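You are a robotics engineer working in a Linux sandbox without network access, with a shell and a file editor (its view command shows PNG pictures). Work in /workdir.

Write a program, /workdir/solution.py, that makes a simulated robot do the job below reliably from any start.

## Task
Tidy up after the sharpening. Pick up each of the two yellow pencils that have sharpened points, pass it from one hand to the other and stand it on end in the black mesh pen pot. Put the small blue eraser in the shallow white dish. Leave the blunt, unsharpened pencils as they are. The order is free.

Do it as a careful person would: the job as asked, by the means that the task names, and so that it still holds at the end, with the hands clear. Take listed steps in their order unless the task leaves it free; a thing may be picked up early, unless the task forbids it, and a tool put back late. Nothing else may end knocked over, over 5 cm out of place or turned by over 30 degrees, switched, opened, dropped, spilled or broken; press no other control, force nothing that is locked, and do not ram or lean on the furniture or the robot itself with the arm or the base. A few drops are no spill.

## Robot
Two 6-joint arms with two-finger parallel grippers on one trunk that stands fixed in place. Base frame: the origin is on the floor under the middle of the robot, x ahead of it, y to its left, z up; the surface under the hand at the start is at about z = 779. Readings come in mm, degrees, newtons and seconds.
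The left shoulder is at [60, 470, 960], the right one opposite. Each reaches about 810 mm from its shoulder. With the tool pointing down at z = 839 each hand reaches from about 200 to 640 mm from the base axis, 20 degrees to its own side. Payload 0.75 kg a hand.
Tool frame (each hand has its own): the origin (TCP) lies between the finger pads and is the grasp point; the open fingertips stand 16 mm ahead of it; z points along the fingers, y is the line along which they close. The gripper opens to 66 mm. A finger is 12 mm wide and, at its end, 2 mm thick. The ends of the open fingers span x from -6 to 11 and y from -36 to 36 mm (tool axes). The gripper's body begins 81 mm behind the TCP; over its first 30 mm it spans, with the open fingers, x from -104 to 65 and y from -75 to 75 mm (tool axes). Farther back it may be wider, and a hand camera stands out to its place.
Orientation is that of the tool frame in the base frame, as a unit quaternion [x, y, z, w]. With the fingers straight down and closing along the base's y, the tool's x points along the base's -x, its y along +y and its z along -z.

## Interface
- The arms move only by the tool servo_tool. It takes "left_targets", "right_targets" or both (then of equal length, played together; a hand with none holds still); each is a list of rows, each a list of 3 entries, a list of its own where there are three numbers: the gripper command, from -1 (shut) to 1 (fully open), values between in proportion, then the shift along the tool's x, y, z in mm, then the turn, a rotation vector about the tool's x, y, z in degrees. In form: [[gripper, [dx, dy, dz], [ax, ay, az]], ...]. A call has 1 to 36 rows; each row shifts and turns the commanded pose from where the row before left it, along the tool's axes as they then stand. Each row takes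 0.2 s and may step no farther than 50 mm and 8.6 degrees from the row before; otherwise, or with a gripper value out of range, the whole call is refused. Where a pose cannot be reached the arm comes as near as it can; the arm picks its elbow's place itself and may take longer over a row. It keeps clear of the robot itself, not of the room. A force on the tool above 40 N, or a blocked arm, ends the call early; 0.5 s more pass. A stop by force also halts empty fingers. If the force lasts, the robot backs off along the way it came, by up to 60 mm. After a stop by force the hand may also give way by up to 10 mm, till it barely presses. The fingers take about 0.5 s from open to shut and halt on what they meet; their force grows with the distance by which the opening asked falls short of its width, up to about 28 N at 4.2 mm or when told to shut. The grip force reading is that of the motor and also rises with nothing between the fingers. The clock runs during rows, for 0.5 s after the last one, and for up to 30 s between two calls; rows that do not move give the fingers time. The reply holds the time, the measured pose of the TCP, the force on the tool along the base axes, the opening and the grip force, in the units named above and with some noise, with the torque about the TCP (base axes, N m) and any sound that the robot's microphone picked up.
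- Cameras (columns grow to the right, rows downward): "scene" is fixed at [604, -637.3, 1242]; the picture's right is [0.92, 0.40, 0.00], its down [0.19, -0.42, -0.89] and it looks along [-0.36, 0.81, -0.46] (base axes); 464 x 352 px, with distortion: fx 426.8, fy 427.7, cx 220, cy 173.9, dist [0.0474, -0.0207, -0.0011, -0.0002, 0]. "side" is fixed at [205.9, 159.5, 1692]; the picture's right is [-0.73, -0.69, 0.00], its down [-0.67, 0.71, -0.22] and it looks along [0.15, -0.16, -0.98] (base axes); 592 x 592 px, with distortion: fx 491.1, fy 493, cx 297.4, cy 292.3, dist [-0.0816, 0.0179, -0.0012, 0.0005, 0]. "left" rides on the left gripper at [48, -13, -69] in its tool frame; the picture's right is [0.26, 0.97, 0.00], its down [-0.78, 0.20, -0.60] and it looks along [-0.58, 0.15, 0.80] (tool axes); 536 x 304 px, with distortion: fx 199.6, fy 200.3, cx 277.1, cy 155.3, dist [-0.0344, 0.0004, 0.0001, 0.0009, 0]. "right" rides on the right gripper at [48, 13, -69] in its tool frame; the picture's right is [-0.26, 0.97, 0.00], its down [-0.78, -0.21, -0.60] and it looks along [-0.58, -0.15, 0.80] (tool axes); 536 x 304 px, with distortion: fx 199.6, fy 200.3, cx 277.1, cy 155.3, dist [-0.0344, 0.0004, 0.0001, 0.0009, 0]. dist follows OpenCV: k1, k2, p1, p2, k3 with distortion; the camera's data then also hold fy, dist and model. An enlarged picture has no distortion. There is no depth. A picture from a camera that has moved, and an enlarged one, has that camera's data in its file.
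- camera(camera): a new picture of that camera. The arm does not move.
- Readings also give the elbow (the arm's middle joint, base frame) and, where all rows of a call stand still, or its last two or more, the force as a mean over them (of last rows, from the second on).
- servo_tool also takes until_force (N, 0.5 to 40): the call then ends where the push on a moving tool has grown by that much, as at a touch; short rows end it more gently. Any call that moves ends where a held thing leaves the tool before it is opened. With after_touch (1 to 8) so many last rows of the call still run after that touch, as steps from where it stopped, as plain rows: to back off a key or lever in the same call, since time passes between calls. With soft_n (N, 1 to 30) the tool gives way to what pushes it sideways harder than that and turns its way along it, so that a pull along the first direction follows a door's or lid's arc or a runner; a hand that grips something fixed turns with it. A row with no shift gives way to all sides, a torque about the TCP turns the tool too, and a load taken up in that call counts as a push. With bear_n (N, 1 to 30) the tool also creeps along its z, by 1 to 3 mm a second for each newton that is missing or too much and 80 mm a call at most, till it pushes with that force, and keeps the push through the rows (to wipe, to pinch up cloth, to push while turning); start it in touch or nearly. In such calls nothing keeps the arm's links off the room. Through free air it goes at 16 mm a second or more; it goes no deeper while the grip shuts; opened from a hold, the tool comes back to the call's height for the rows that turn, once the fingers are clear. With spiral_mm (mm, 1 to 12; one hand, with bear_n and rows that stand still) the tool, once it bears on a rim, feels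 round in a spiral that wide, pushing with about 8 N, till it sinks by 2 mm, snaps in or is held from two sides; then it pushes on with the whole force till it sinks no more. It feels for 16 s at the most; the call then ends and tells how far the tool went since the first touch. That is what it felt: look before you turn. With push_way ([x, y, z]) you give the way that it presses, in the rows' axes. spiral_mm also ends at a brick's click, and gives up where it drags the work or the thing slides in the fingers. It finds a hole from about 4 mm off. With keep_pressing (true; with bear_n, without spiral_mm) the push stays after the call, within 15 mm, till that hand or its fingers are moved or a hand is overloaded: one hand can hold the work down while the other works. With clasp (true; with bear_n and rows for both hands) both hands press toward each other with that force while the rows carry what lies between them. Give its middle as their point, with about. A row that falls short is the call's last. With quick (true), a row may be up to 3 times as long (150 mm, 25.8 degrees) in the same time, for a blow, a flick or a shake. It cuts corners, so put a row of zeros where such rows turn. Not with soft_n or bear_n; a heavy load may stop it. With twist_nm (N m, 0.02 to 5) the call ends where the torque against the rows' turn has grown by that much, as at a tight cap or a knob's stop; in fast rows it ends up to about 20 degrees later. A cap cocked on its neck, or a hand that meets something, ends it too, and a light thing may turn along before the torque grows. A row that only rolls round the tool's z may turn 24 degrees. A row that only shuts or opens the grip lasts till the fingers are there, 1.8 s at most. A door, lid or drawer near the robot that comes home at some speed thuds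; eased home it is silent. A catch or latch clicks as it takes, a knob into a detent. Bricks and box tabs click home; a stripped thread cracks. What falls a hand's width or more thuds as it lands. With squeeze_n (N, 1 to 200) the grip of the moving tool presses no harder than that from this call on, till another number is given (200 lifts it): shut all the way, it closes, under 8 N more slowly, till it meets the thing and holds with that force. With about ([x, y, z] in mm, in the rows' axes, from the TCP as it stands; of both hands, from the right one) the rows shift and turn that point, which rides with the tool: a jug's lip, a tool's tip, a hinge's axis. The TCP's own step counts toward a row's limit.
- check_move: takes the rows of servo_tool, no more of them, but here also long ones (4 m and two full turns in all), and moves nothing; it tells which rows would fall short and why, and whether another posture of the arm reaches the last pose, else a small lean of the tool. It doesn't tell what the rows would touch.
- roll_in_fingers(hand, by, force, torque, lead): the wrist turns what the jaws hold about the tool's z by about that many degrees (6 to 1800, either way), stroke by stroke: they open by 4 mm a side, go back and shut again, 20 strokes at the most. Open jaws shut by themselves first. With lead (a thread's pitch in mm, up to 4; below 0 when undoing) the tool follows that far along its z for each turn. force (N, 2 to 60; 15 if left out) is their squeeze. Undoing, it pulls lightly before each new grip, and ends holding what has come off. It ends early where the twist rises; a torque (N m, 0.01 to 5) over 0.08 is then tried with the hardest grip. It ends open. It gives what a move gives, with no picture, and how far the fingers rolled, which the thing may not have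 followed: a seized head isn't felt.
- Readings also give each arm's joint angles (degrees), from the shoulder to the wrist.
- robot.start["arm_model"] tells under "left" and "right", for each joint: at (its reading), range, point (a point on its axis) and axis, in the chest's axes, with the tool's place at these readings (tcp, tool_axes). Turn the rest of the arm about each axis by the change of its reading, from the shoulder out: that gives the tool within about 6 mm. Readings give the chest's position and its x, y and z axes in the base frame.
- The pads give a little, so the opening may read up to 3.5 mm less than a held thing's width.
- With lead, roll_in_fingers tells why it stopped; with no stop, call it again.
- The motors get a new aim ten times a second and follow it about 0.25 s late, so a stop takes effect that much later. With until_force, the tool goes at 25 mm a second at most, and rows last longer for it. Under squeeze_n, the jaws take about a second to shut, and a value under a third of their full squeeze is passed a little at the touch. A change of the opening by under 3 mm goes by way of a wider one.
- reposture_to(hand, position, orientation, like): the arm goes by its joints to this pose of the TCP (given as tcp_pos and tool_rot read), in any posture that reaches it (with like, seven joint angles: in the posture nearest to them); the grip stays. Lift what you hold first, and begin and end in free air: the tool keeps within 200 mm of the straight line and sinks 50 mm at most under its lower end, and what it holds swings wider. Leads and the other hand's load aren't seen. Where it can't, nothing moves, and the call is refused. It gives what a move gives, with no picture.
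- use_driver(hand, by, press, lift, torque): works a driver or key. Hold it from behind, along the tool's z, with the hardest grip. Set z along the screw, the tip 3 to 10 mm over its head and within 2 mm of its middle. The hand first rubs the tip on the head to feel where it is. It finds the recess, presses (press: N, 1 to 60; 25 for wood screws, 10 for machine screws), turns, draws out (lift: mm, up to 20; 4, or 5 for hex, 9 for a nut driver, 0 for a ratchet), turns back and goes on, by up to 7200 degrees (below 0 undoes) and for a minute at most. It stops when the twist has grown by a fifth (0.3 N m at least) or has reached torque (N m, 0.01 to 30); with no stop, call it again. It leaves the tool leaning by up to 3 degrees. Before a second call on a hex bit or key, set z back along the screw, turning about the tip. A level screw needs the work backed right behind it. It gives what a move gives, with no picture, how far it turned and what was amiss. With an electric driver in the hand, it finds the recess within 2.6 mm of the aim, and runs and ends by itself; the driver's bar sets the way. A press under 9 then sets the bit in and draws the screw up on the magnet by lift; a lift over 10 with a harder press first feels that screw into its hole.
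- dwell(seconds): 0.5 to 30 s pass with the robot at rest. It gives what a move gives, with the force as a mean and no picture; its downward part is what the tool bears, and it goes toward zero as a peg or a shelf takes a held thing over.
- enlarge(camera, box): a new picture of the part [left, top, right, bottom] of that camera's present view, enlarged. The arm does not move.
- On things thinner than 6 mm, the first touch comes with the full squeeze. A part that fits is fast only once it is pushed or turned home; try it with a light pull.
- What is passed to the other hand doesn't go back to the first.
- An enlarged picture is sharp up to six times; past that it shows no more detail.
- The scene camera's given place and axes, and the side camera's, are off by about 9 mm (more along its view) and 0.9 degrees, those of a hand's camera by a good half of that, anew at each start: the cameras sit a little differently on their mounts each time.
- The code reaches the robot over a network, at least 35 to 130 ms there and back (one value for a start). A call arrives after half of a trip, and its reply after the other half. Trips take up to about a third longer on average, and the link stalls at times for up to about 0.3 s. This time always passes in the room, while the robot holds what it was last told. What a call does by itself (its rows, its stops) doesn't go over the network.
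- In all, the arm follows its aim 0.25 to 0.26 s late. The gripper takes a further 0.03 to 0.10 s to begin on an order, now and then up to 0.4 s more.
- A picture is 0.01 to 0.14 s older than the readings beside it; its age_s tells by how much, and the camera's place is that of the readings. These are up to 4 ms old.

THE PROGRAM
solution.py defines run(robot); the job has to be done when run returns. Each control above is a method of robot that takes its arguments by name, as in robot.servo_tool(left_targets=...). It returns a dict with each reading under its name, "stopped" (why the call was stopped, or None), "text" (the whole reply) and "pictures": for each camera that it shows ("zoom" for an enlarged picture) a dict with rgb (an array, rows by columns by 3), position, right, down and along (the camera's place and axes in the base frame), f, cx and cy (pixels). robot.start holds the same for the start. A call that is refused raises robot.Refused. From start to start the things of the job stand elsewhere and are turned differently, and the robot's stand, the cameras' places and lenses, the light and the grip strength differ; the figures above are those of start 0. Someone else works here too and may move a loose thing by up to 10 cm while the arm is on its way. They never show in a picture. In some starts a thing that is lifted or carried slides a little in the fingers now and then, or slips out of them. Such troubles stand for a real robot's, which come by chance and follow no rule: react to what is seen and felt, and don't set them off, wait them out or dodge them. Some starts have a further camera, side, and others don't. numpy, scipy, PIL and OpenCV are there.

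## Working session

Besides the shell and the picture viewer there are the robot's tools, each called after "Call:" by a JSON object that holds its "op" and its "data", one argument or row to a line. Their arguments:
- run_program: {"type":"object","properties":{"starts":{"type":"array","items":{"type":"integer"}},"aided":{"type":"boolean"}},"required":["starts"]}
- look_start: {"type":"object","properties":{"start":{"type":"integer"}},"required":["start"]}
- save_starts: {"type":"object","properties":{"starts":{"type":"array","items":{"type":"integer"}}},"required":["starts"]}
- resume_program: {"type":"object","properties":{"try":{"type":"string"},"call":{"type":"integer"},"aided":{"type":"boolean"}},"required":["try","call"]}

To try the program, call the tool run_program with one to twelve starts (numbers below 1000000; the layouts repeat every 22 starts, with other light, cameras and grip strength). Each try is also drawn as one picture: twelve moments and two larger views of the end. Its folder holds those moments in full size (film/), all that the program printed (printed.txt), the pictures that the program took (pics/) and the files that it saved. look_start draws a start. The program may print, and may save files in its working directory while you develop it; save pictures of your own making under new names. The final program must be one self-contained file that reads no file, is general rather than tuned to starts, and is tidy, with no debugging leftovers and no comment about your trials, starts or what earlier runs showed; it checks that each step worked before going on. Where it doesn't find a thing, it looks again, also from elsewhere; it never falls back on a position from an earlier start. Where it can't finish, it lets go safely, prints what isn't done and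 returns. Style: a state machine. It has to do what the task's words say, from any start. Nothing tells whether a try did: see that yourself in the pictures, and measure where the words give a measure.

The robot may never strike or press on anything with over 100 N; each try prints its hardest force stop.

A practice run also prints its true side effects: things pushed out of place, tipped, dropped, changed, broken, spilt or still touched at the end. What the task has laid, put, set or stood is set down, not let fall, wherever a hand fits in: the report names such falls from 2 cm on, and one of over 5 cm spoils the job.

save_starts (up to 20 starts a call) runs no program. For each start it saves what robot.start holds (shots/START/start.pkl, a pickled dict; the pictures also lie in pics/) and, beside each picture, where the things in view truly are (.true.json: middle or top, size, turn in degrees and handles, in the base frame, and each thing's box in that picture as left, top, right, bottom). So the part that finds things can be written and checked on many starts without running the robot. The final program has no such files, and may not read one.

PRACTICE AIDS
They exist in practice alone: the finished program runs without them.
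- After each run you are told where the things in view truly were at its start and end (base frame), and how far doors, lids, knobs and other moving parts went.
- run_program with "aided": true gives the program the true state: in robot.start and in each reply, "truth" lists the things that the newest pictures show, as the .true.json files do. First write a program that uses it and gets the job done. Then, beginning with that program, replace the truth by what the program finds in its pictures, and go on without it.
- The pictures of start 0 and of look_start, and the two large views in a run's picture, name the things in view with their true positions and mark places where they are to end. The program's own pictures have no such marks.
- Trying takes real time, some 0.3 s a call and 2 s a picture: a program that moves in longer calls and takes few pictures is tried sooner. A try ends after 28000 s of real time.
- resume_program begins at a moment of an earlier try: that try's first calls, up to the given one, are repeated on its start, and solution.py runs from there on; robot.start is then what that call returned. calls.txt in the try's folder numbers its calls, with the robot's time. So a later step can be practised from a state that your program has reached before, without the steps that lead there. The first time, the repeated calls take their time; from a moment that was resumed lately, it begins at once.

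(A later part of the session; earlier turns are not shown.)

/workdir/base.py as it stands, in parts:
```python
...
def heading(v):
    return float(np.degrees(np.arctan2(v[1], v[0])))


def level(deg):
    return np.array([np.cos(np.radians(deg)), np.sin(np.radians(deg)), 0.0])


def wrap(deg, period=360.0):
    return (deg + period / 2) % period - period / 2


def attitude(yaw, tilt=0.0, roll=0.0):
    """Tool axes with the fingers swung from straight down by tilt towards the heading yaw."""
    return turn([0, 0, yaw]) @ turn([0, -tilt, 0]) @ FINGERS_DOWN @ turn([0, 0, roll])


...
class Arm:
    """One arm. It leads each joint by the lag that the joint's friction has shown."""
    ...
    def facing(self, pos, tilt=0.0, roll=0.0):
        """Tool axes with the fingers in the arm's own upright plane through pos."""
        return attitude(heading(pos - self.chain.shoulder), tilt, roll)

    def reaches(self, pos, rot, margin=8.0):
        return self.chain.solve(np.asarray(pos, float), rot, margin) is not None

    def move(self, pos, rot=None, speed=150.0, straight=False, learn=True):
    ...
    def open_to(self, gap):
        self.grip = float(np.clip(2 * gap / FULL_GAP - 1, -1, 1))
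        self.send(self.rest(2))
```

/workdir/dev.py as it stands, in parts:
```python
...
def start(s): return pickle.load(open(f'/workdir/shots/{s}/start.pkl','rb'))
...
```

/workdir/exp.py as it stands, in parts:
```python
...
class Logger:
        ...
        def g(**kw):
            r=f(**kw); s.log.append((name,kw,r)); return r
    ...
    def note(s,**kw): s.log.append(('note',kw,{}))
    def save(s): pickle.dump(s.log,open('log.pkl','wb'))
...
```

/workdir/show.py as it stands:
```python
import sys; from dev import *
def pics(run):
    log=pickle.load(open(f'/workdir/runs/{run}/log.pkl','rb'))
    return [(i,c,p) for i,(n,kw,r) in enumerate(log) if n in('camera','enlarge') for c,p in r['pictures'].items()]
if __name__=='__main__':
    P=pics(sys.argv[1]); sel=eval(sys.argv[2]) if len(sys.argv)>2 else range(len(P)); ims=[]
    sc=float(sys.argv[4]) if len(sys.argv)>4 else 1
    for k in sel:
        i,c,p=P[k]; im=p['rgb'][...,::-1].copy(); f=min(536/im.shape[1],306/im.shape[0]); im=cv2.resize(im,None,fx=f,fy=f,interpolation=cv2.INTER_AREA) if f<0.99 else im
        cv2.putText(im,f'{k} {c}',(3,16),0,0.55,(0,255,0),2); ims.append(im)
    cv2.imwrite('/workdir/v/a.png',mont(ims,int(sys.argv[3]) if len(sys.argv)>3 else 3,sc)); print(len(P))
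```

Call:
{"op": "run_program", "data": {
  "starts": [1],
  "aided": true
}}

```text
start 1: the program ran to its end; ended at 47 s after 50 calls; force stops 0; side effects: none; picture: runs/005_start1/film.png
truly, at the start (base frame, mm): sharpened pencil middle [510.0, -30.0, 789.0], turned 180.0 degrees; pen pot top [641.0, 85.0, 764.0], turned -130.0 degrees; sharpened pencil middle [509.0, -105.0, 789.0], turned -174.0 degrees; small block eraser middle [495.0, -246.0, 789.0], turned 109.0 degrees; eraser dish middle [371.0, 191.0, 770.0], turned -10.0 degrees; steel ruler middle [353.0, -121.0, 780.0], turned -90.0 degrees; small block eraser middle [349.0, 180.0, 768.0], turned 2.0 degrees; small block eraser middle [354.0, 209.0, 768.0], turned -16.0 degrees; small block eraser middle [388.0, 173.0, 768.0], turned -7.0 degrees; electric pencil sharpener middle [373.0, 341.0, 840.0], turned -96.0 degrees; shavings bin middle [360.0, 353.0, 859.0], turned -96.0 degrees; small barrel plug middle [364.0, 287.0, 781.0], turned -6.0 degrees; sticky note middle [550.0, -152.0, 785.0], turned -84.0 degrees; square work board middle [562.0, -151.0, 782.0], turned -89.0 degrees; extension cord middle [434.0, 331.0, 710.0]; pen pot middle [641.0, 85.0, 809.0], turned -130.0 degrees
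truly, at the end (base frame, mm): sharpened pencil middle [626.0, 105.0, 841.0], turned -21.0 degrees; pen pot top [644.0, 97.0, 764.0], turned -136.0 degrees; sharpened pencil middle [509.0, -105.0, 789.0], turned -174.0 degrees; small block eraser middle [495.0, -246.0, 789.0], turned 110.0 degrees; eraser dish middle [371.0, 191.0, 770.0], turned -10.0 degrees; pen pot middle [644.0, 97.0, 809.0], turned -136.0 degrees; sticky note middle [550.0, -152.0, 785.0], turned -84.0 degrees; square work board middle [561.0, -151.0, 782.0], turned -89.0 degrees; steel ruler middle [353.0, -121.0, 780.0], turned -90.0 degrees; small block eraser middle [388.0, 173.0, 768.0], turned -7.0 degrees; unsharpened pencil middle [792.0, -93.0, 820.0], turned -171.0 degrees; small block eraser middle [349.0, 180.0, 768.0], turned 2.0 degrees; small block eraser middle [354.0, 209.0, 768.0], turned -16.0 degrees; electric pencil sharpener middle [373.0, 341.0, 840.0], turned -96.0 degrees; pencil tray middle [789.0, -103.0, 802.0], turned -89.0 degrees; small barrel plug middle [364.0, 287.0, 781.0], turned -6.0 degrees
57.9] F [ -8.2 -12.6   1.8] 66.1
right 9.2 [460. -30. 825.] err [ 0.5 -0.5 -1.4] [-0.3  0.1 -0. ] [ 51.6  52.   53.6 -13.   65.8  56. ] F [-16.2 -18.4   2.1] 39.7
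right 10.4 [460. -30. 812.] err [1.6 2.  2.2] [ 0.3 -0.3  0. ] [ 51.6  52.8  54.1 -13.   63.8  56.3] F [0.4 0.6 4.4] 39.7
right 11.4 [460. -30. 809.] err [1.6 1.7 2.3] [ 0.4 -0.3 -0.1] [ 51.6  53.   54.2 -13.1  63.5  56.6] F [3.4 3.3 4.5] 39.7
right 12.3 [460. -30. 806.] err [1.7 2.1 2.3] [ 0.4 -0.3 -0.1] [ 51.6  53.3  54.3 -13.1  63.1  56.7] F [4.4 3.5 5.1] 39.7
right 13.3 [460. -30. 803.] err [1.5 2.2 2.1] [ 0.4 -0.3 -0.1] [ 51.6  53.6  54.4 -13.1  62.8  56.8] F [2.6 3.7 4.8] 39.7
right 14.2 [460. -30. 800.] err [1.6 2.3 3.6] [ 0.3 -0.3  0. ] [ 51.6  53.7  54.5 -13.2  62.5  56.8] F [3.8 3.7 7.6] 39.6
right 15.2 [461.6 -27.7 803.6] err [-1.1 -1.5  0.4] [-0.3  0.2 -0.3] [ 51.7  54.   53.7 -13.1  63.9  56.8] F [-10.6 -14.    3.1] 39.9
6.5
right 17.8 [460. -30. 880.] err [ -3.   -1.8 -11.3] [-1.1  1.1 -0.1] [ 51.7  49.5  49.4 -12.1  73.6  54.3] F [-1.7 -1.5 -7.1] 6.5
right 23.2 [440. -70. 920.] err [0.1 0.1 4.5] [ 0.3 -0.3 -0.3] [ 46.7  41.  115.9   0.5 -82.4  -0.3] F [  8.    8.3 -11.3] 6.1
left 25.6 [ 399.7  -12.8 1030. ] err [-1.2  0.4 -0.7] [0.1 0.  0.1] [55.  17.1 86.6 -0.5 26.4  0.6] F [-8.3 13.1 -2.4] 65.9
left 26.8 [ 432.4   10.3 1030. ] err [ 2.3  0.1 -0.2] [ 0.3  0.  -0.1] [50.7 17.9 85.3  0.6 27.2 -0.9] F [-11.1  12.   -4.4] 65.9
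left 28.0 [ 419.9  -41.4 1030. ] err [ 0.4 -0.3 -0.6] [ 0.2 -0.1  0.1] [54.9 24.2 75.6 -0.1 30.3 -0.1] F [-11.2  16.1  -4.5] 65.9
left 29.2 [ 440.  -70. 1030.] err [ 0.1  0.  -0.6] [ 0.1 -0.1 -0. ] [54.9 31.8 63.   0.1 35.3 -0.2] F [-13.4  17.7  -5.2] 65.9
5.2 6.1 [-0.1  5.4  3.2]
5.2
right 33.9 [ 378.  -135.2  920. ] err [1.3 0.3 4.9] [ 0.6 -0.6  0. ] [ 46.3  36.2 135.1  -0.1 -97.1   0. ] F [  5.7   6.  -13.2] 65.5
left 36.5 [ 641.   85. 1045.] err [ 1.9 -0.9 -1.8] [-0.2  0.2 -0.1] [33.4 42.9 40.9  0.4 46.3 -0.3] F [-17.5  10.9  -4.8] 4.7
right 41.3 [474.7 -73.9 950. ] err [-0.9 -2.8 -7.5] [-0.4  0.5 -0.4] [43.6 24.  86.  -0.1 35.8  0.4] F [-0.7  1.7 -7.9] 65.5
left 43.8 [641.  85. 930.] err [1.8 0.  7.1] [-0.7 -0.2  0.2] [33.4 44.3 59.1  0.7 26.  -0.3] F [ 3.4 -2.5  5.3] 4.3
left 47.2 [595.9 115.1 974.3] err [  0.8   0.3 -12.5] [0.2 1.1 0.1] [33.4 31.4 76.5  0.7 23.1 -0.3] F [ 18.2 -13.2  -1. ] 30.3
[[-0.17, -1.48, -0.32, -0.3, -0.45, -0.03], [0.14, 0.23, 0.61, -0.25, 0.1, 0.23]] [[-0.01, -1.61, 0.24, -0.2, -0.64, -0.17], [0.04, 0.19, 0.55, 0.2, -0.59, 0.16]]
```

```bash
cd /workdir; python3 show.py 005_start1 "[0,1,2,3,4,5,6,8,9,10,11,12,13,14,15]"
```

```text
24
```

View /workdir/v/a.png

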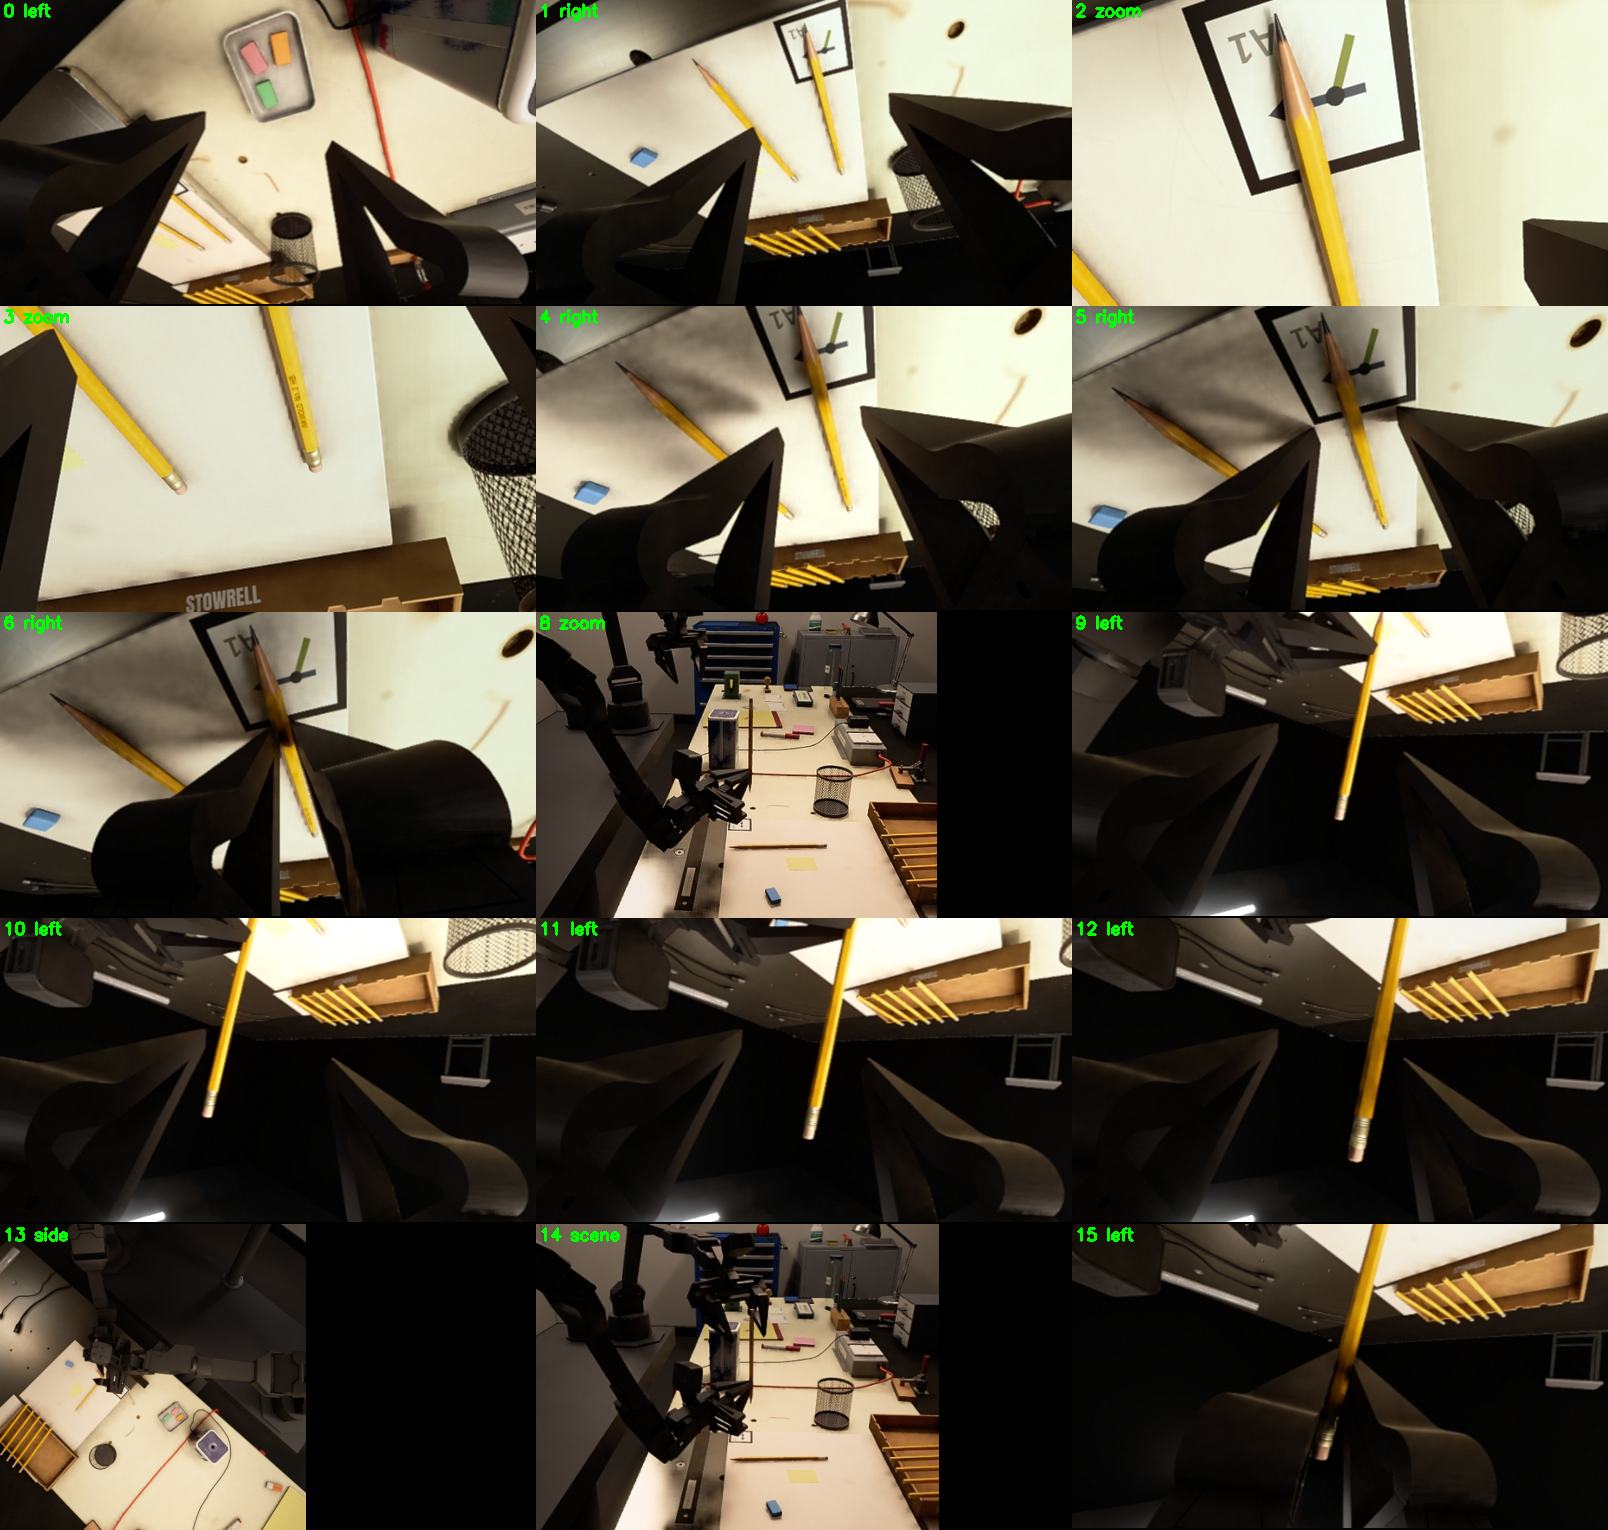

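```bash
cd /workdir; python3 show.py 005_start1 "[7,16,17,18,19,20,21,22,23]"; head -4 runs/005_start1/printed.txt
```

```text
24
left 2.5 [371. 191. 920.] err [-0.4  0.  -1.2] [0.1 0.1 0. ] [42.  16.  96.2 -0.1 67.9  0.1] F [ 0.7 -1.3  4.7] 65.9
left 4.4 [ 300.  200. 1050.] err [-1.1  1.1  2.4] [-0.2 -0.6 -0.3] [ 48.4 -18.5 115.9   0.   52.2  -0.4] F [ 9.  -8.9  5.3] 65.9
right 6.6 [430. -30. 880.] err [ 1.3  2.7 -0.1] [ 0.1 -0.3  0. ] [ 54.2  44.1  57.8 -13.1  69.4  57.9] F [ -8.2 -12.6   1.8] 66.1
right 9.2 [460. -30. 825.] err [ 0.5 -0.5 -1.4] [-0.3  0.1 -0. ] [ 51.6  52.   53.6 -13.   65.8  56. ] F [-16.2 -18.4   2.1] 39.7
```

View /workdir/v/a.png

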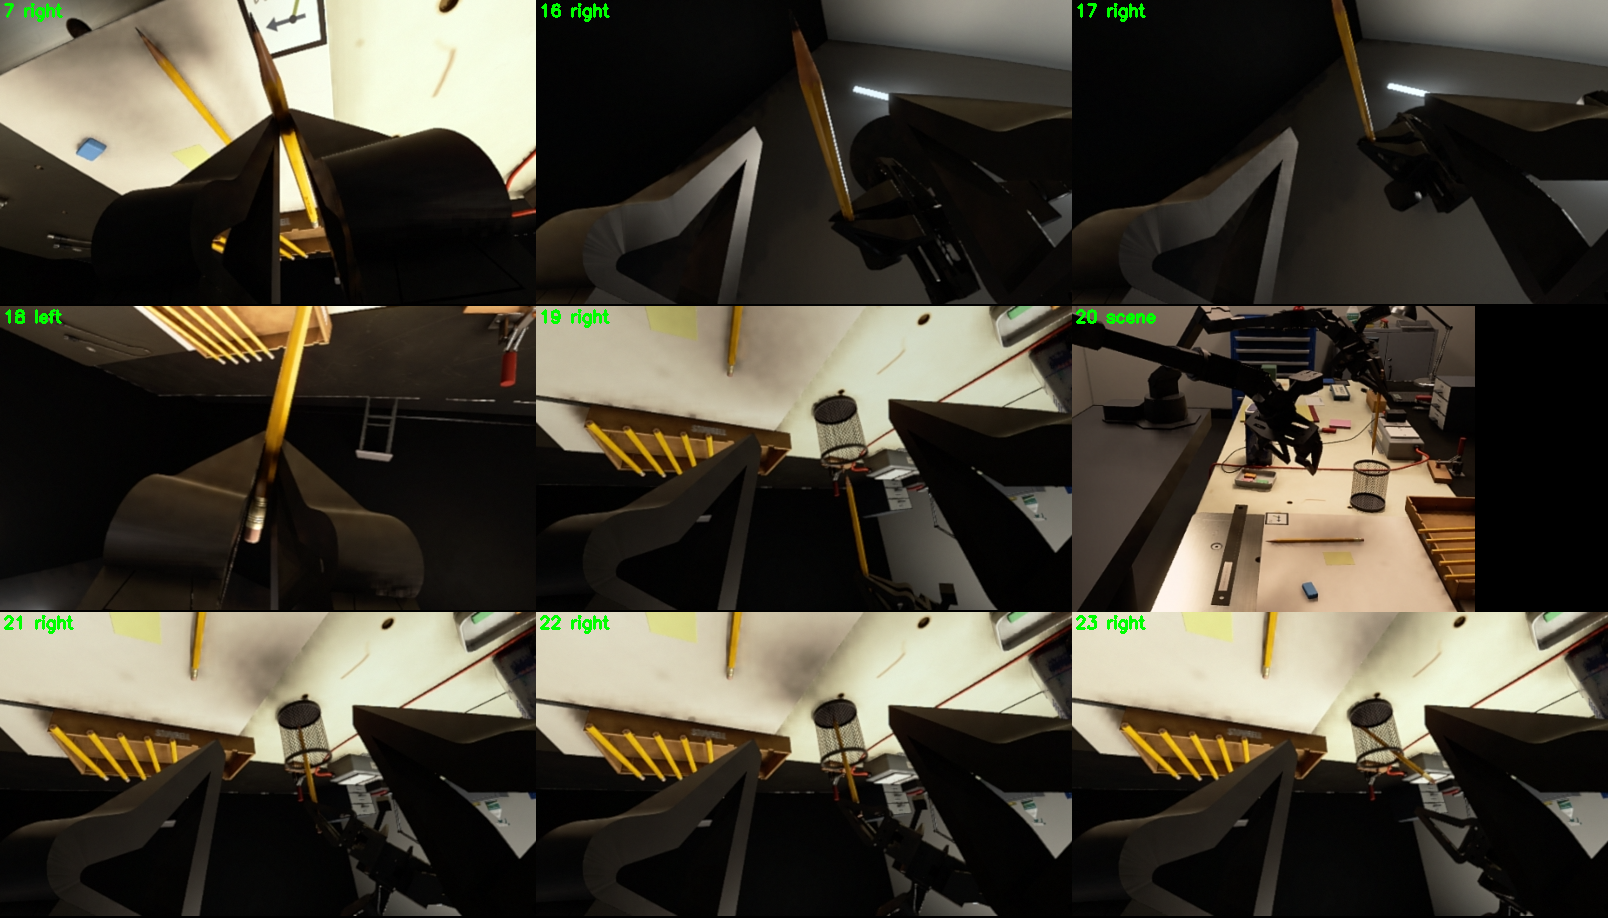

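```bash
cd /workdir; cat > solution.py <<'E'
import sys; sys.path.insert(0,'/workdir')
from exp import Logger
from base import *
np.set_printoptions(precision=1,suppress=True,linewidth=200)
def run(robot):
    robot=Logger(robot)
    try: main(robot)
    finally: robot.save()
def main(robot):
    R=Arm(robot,'right'); L=Arm(robot,'left')
    def go(A,p,o=None,**k):
        p=np.array(p,float); A.move(p,o,**k)
    def cam(c,tag):
        robot.note(tag=tag); robot.camera(camera=c)
    T=robot.start['truth']
    pens=[t for t in T if t['name']=='sharpened pencil']; pot=np.array([t for t in T if t['name']=='pen pot' and 'centre' in t][0]['centre'])
    D=[t for t in T if t['name']=='eraser dish'][0]; dish=np.array(D['centre'])
    E=[t for t in T if t['name']=='small block eraser' and t['centre'][2]>780][0]
    p=np.r_[dish[:2],980]; go(L,p,L.facing(p,5)); cam('left','dish_high')
    p=np.r_[dish[:2],880]; o=attitude(heading(dish-L.chain.shoulder)+wrap(D['yaw']-heading(dish-L.chain.shoulder),180),0)
    if not L.reaches(p,o): o=L.facing(p,10)
    go(L,p,o); cam('left','dish_mid'); L.open_to(16)
    p=np.r_[dish[:2],835]; go(L,p,o,straight=True); cam('left','dish_low'); L.grip=1
    p=np.r_[dish[:2],980]; go(L,p,L.facing(p,5))
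    p=np.r_[(pot-60*level(heading(pot-L.chain.shoulder)))[:2],1000]; go(L,p,L.facing(p,25)); cam('left','pot_left')
    p=np.array([280,260,1050.]); go(L,p,L.facing(p,30))
    pen=pens[1]; c=np.array(pen['centre']); d=-level(pen['yaw']); g=c-50*d; o=attitude(heading(d),12)
    go(R,np.r_[g[:2]-d[:2]*25,890],o); cam('right','pen_hover')
    R.open_to(40); go(R,np.r_[g[:2],830],o,straight=True); cam('right','pen_low'); R.grip=1
    e=np.array(E['centre']); o=attitude(wrap(E['yaw']-30,180)+30,0)
    go(R,np.r_[e[:2],880],o); cam('right','er_hover')
    R.open_to(40); go(R,np.r_[e[:2],830],o,straight=True); cam('right','er_low'); R.grip=1
    go(R,np.r_[e[:2],950],o)
    for a in (-22,22):
        az=heading(pot-R.chain.shoulder)+a; p=pot-200*level(az); p[2]=1010; go(R,p,attitude(az+12,30)); cam('right','obs')
E
```

```text
(no output)
```

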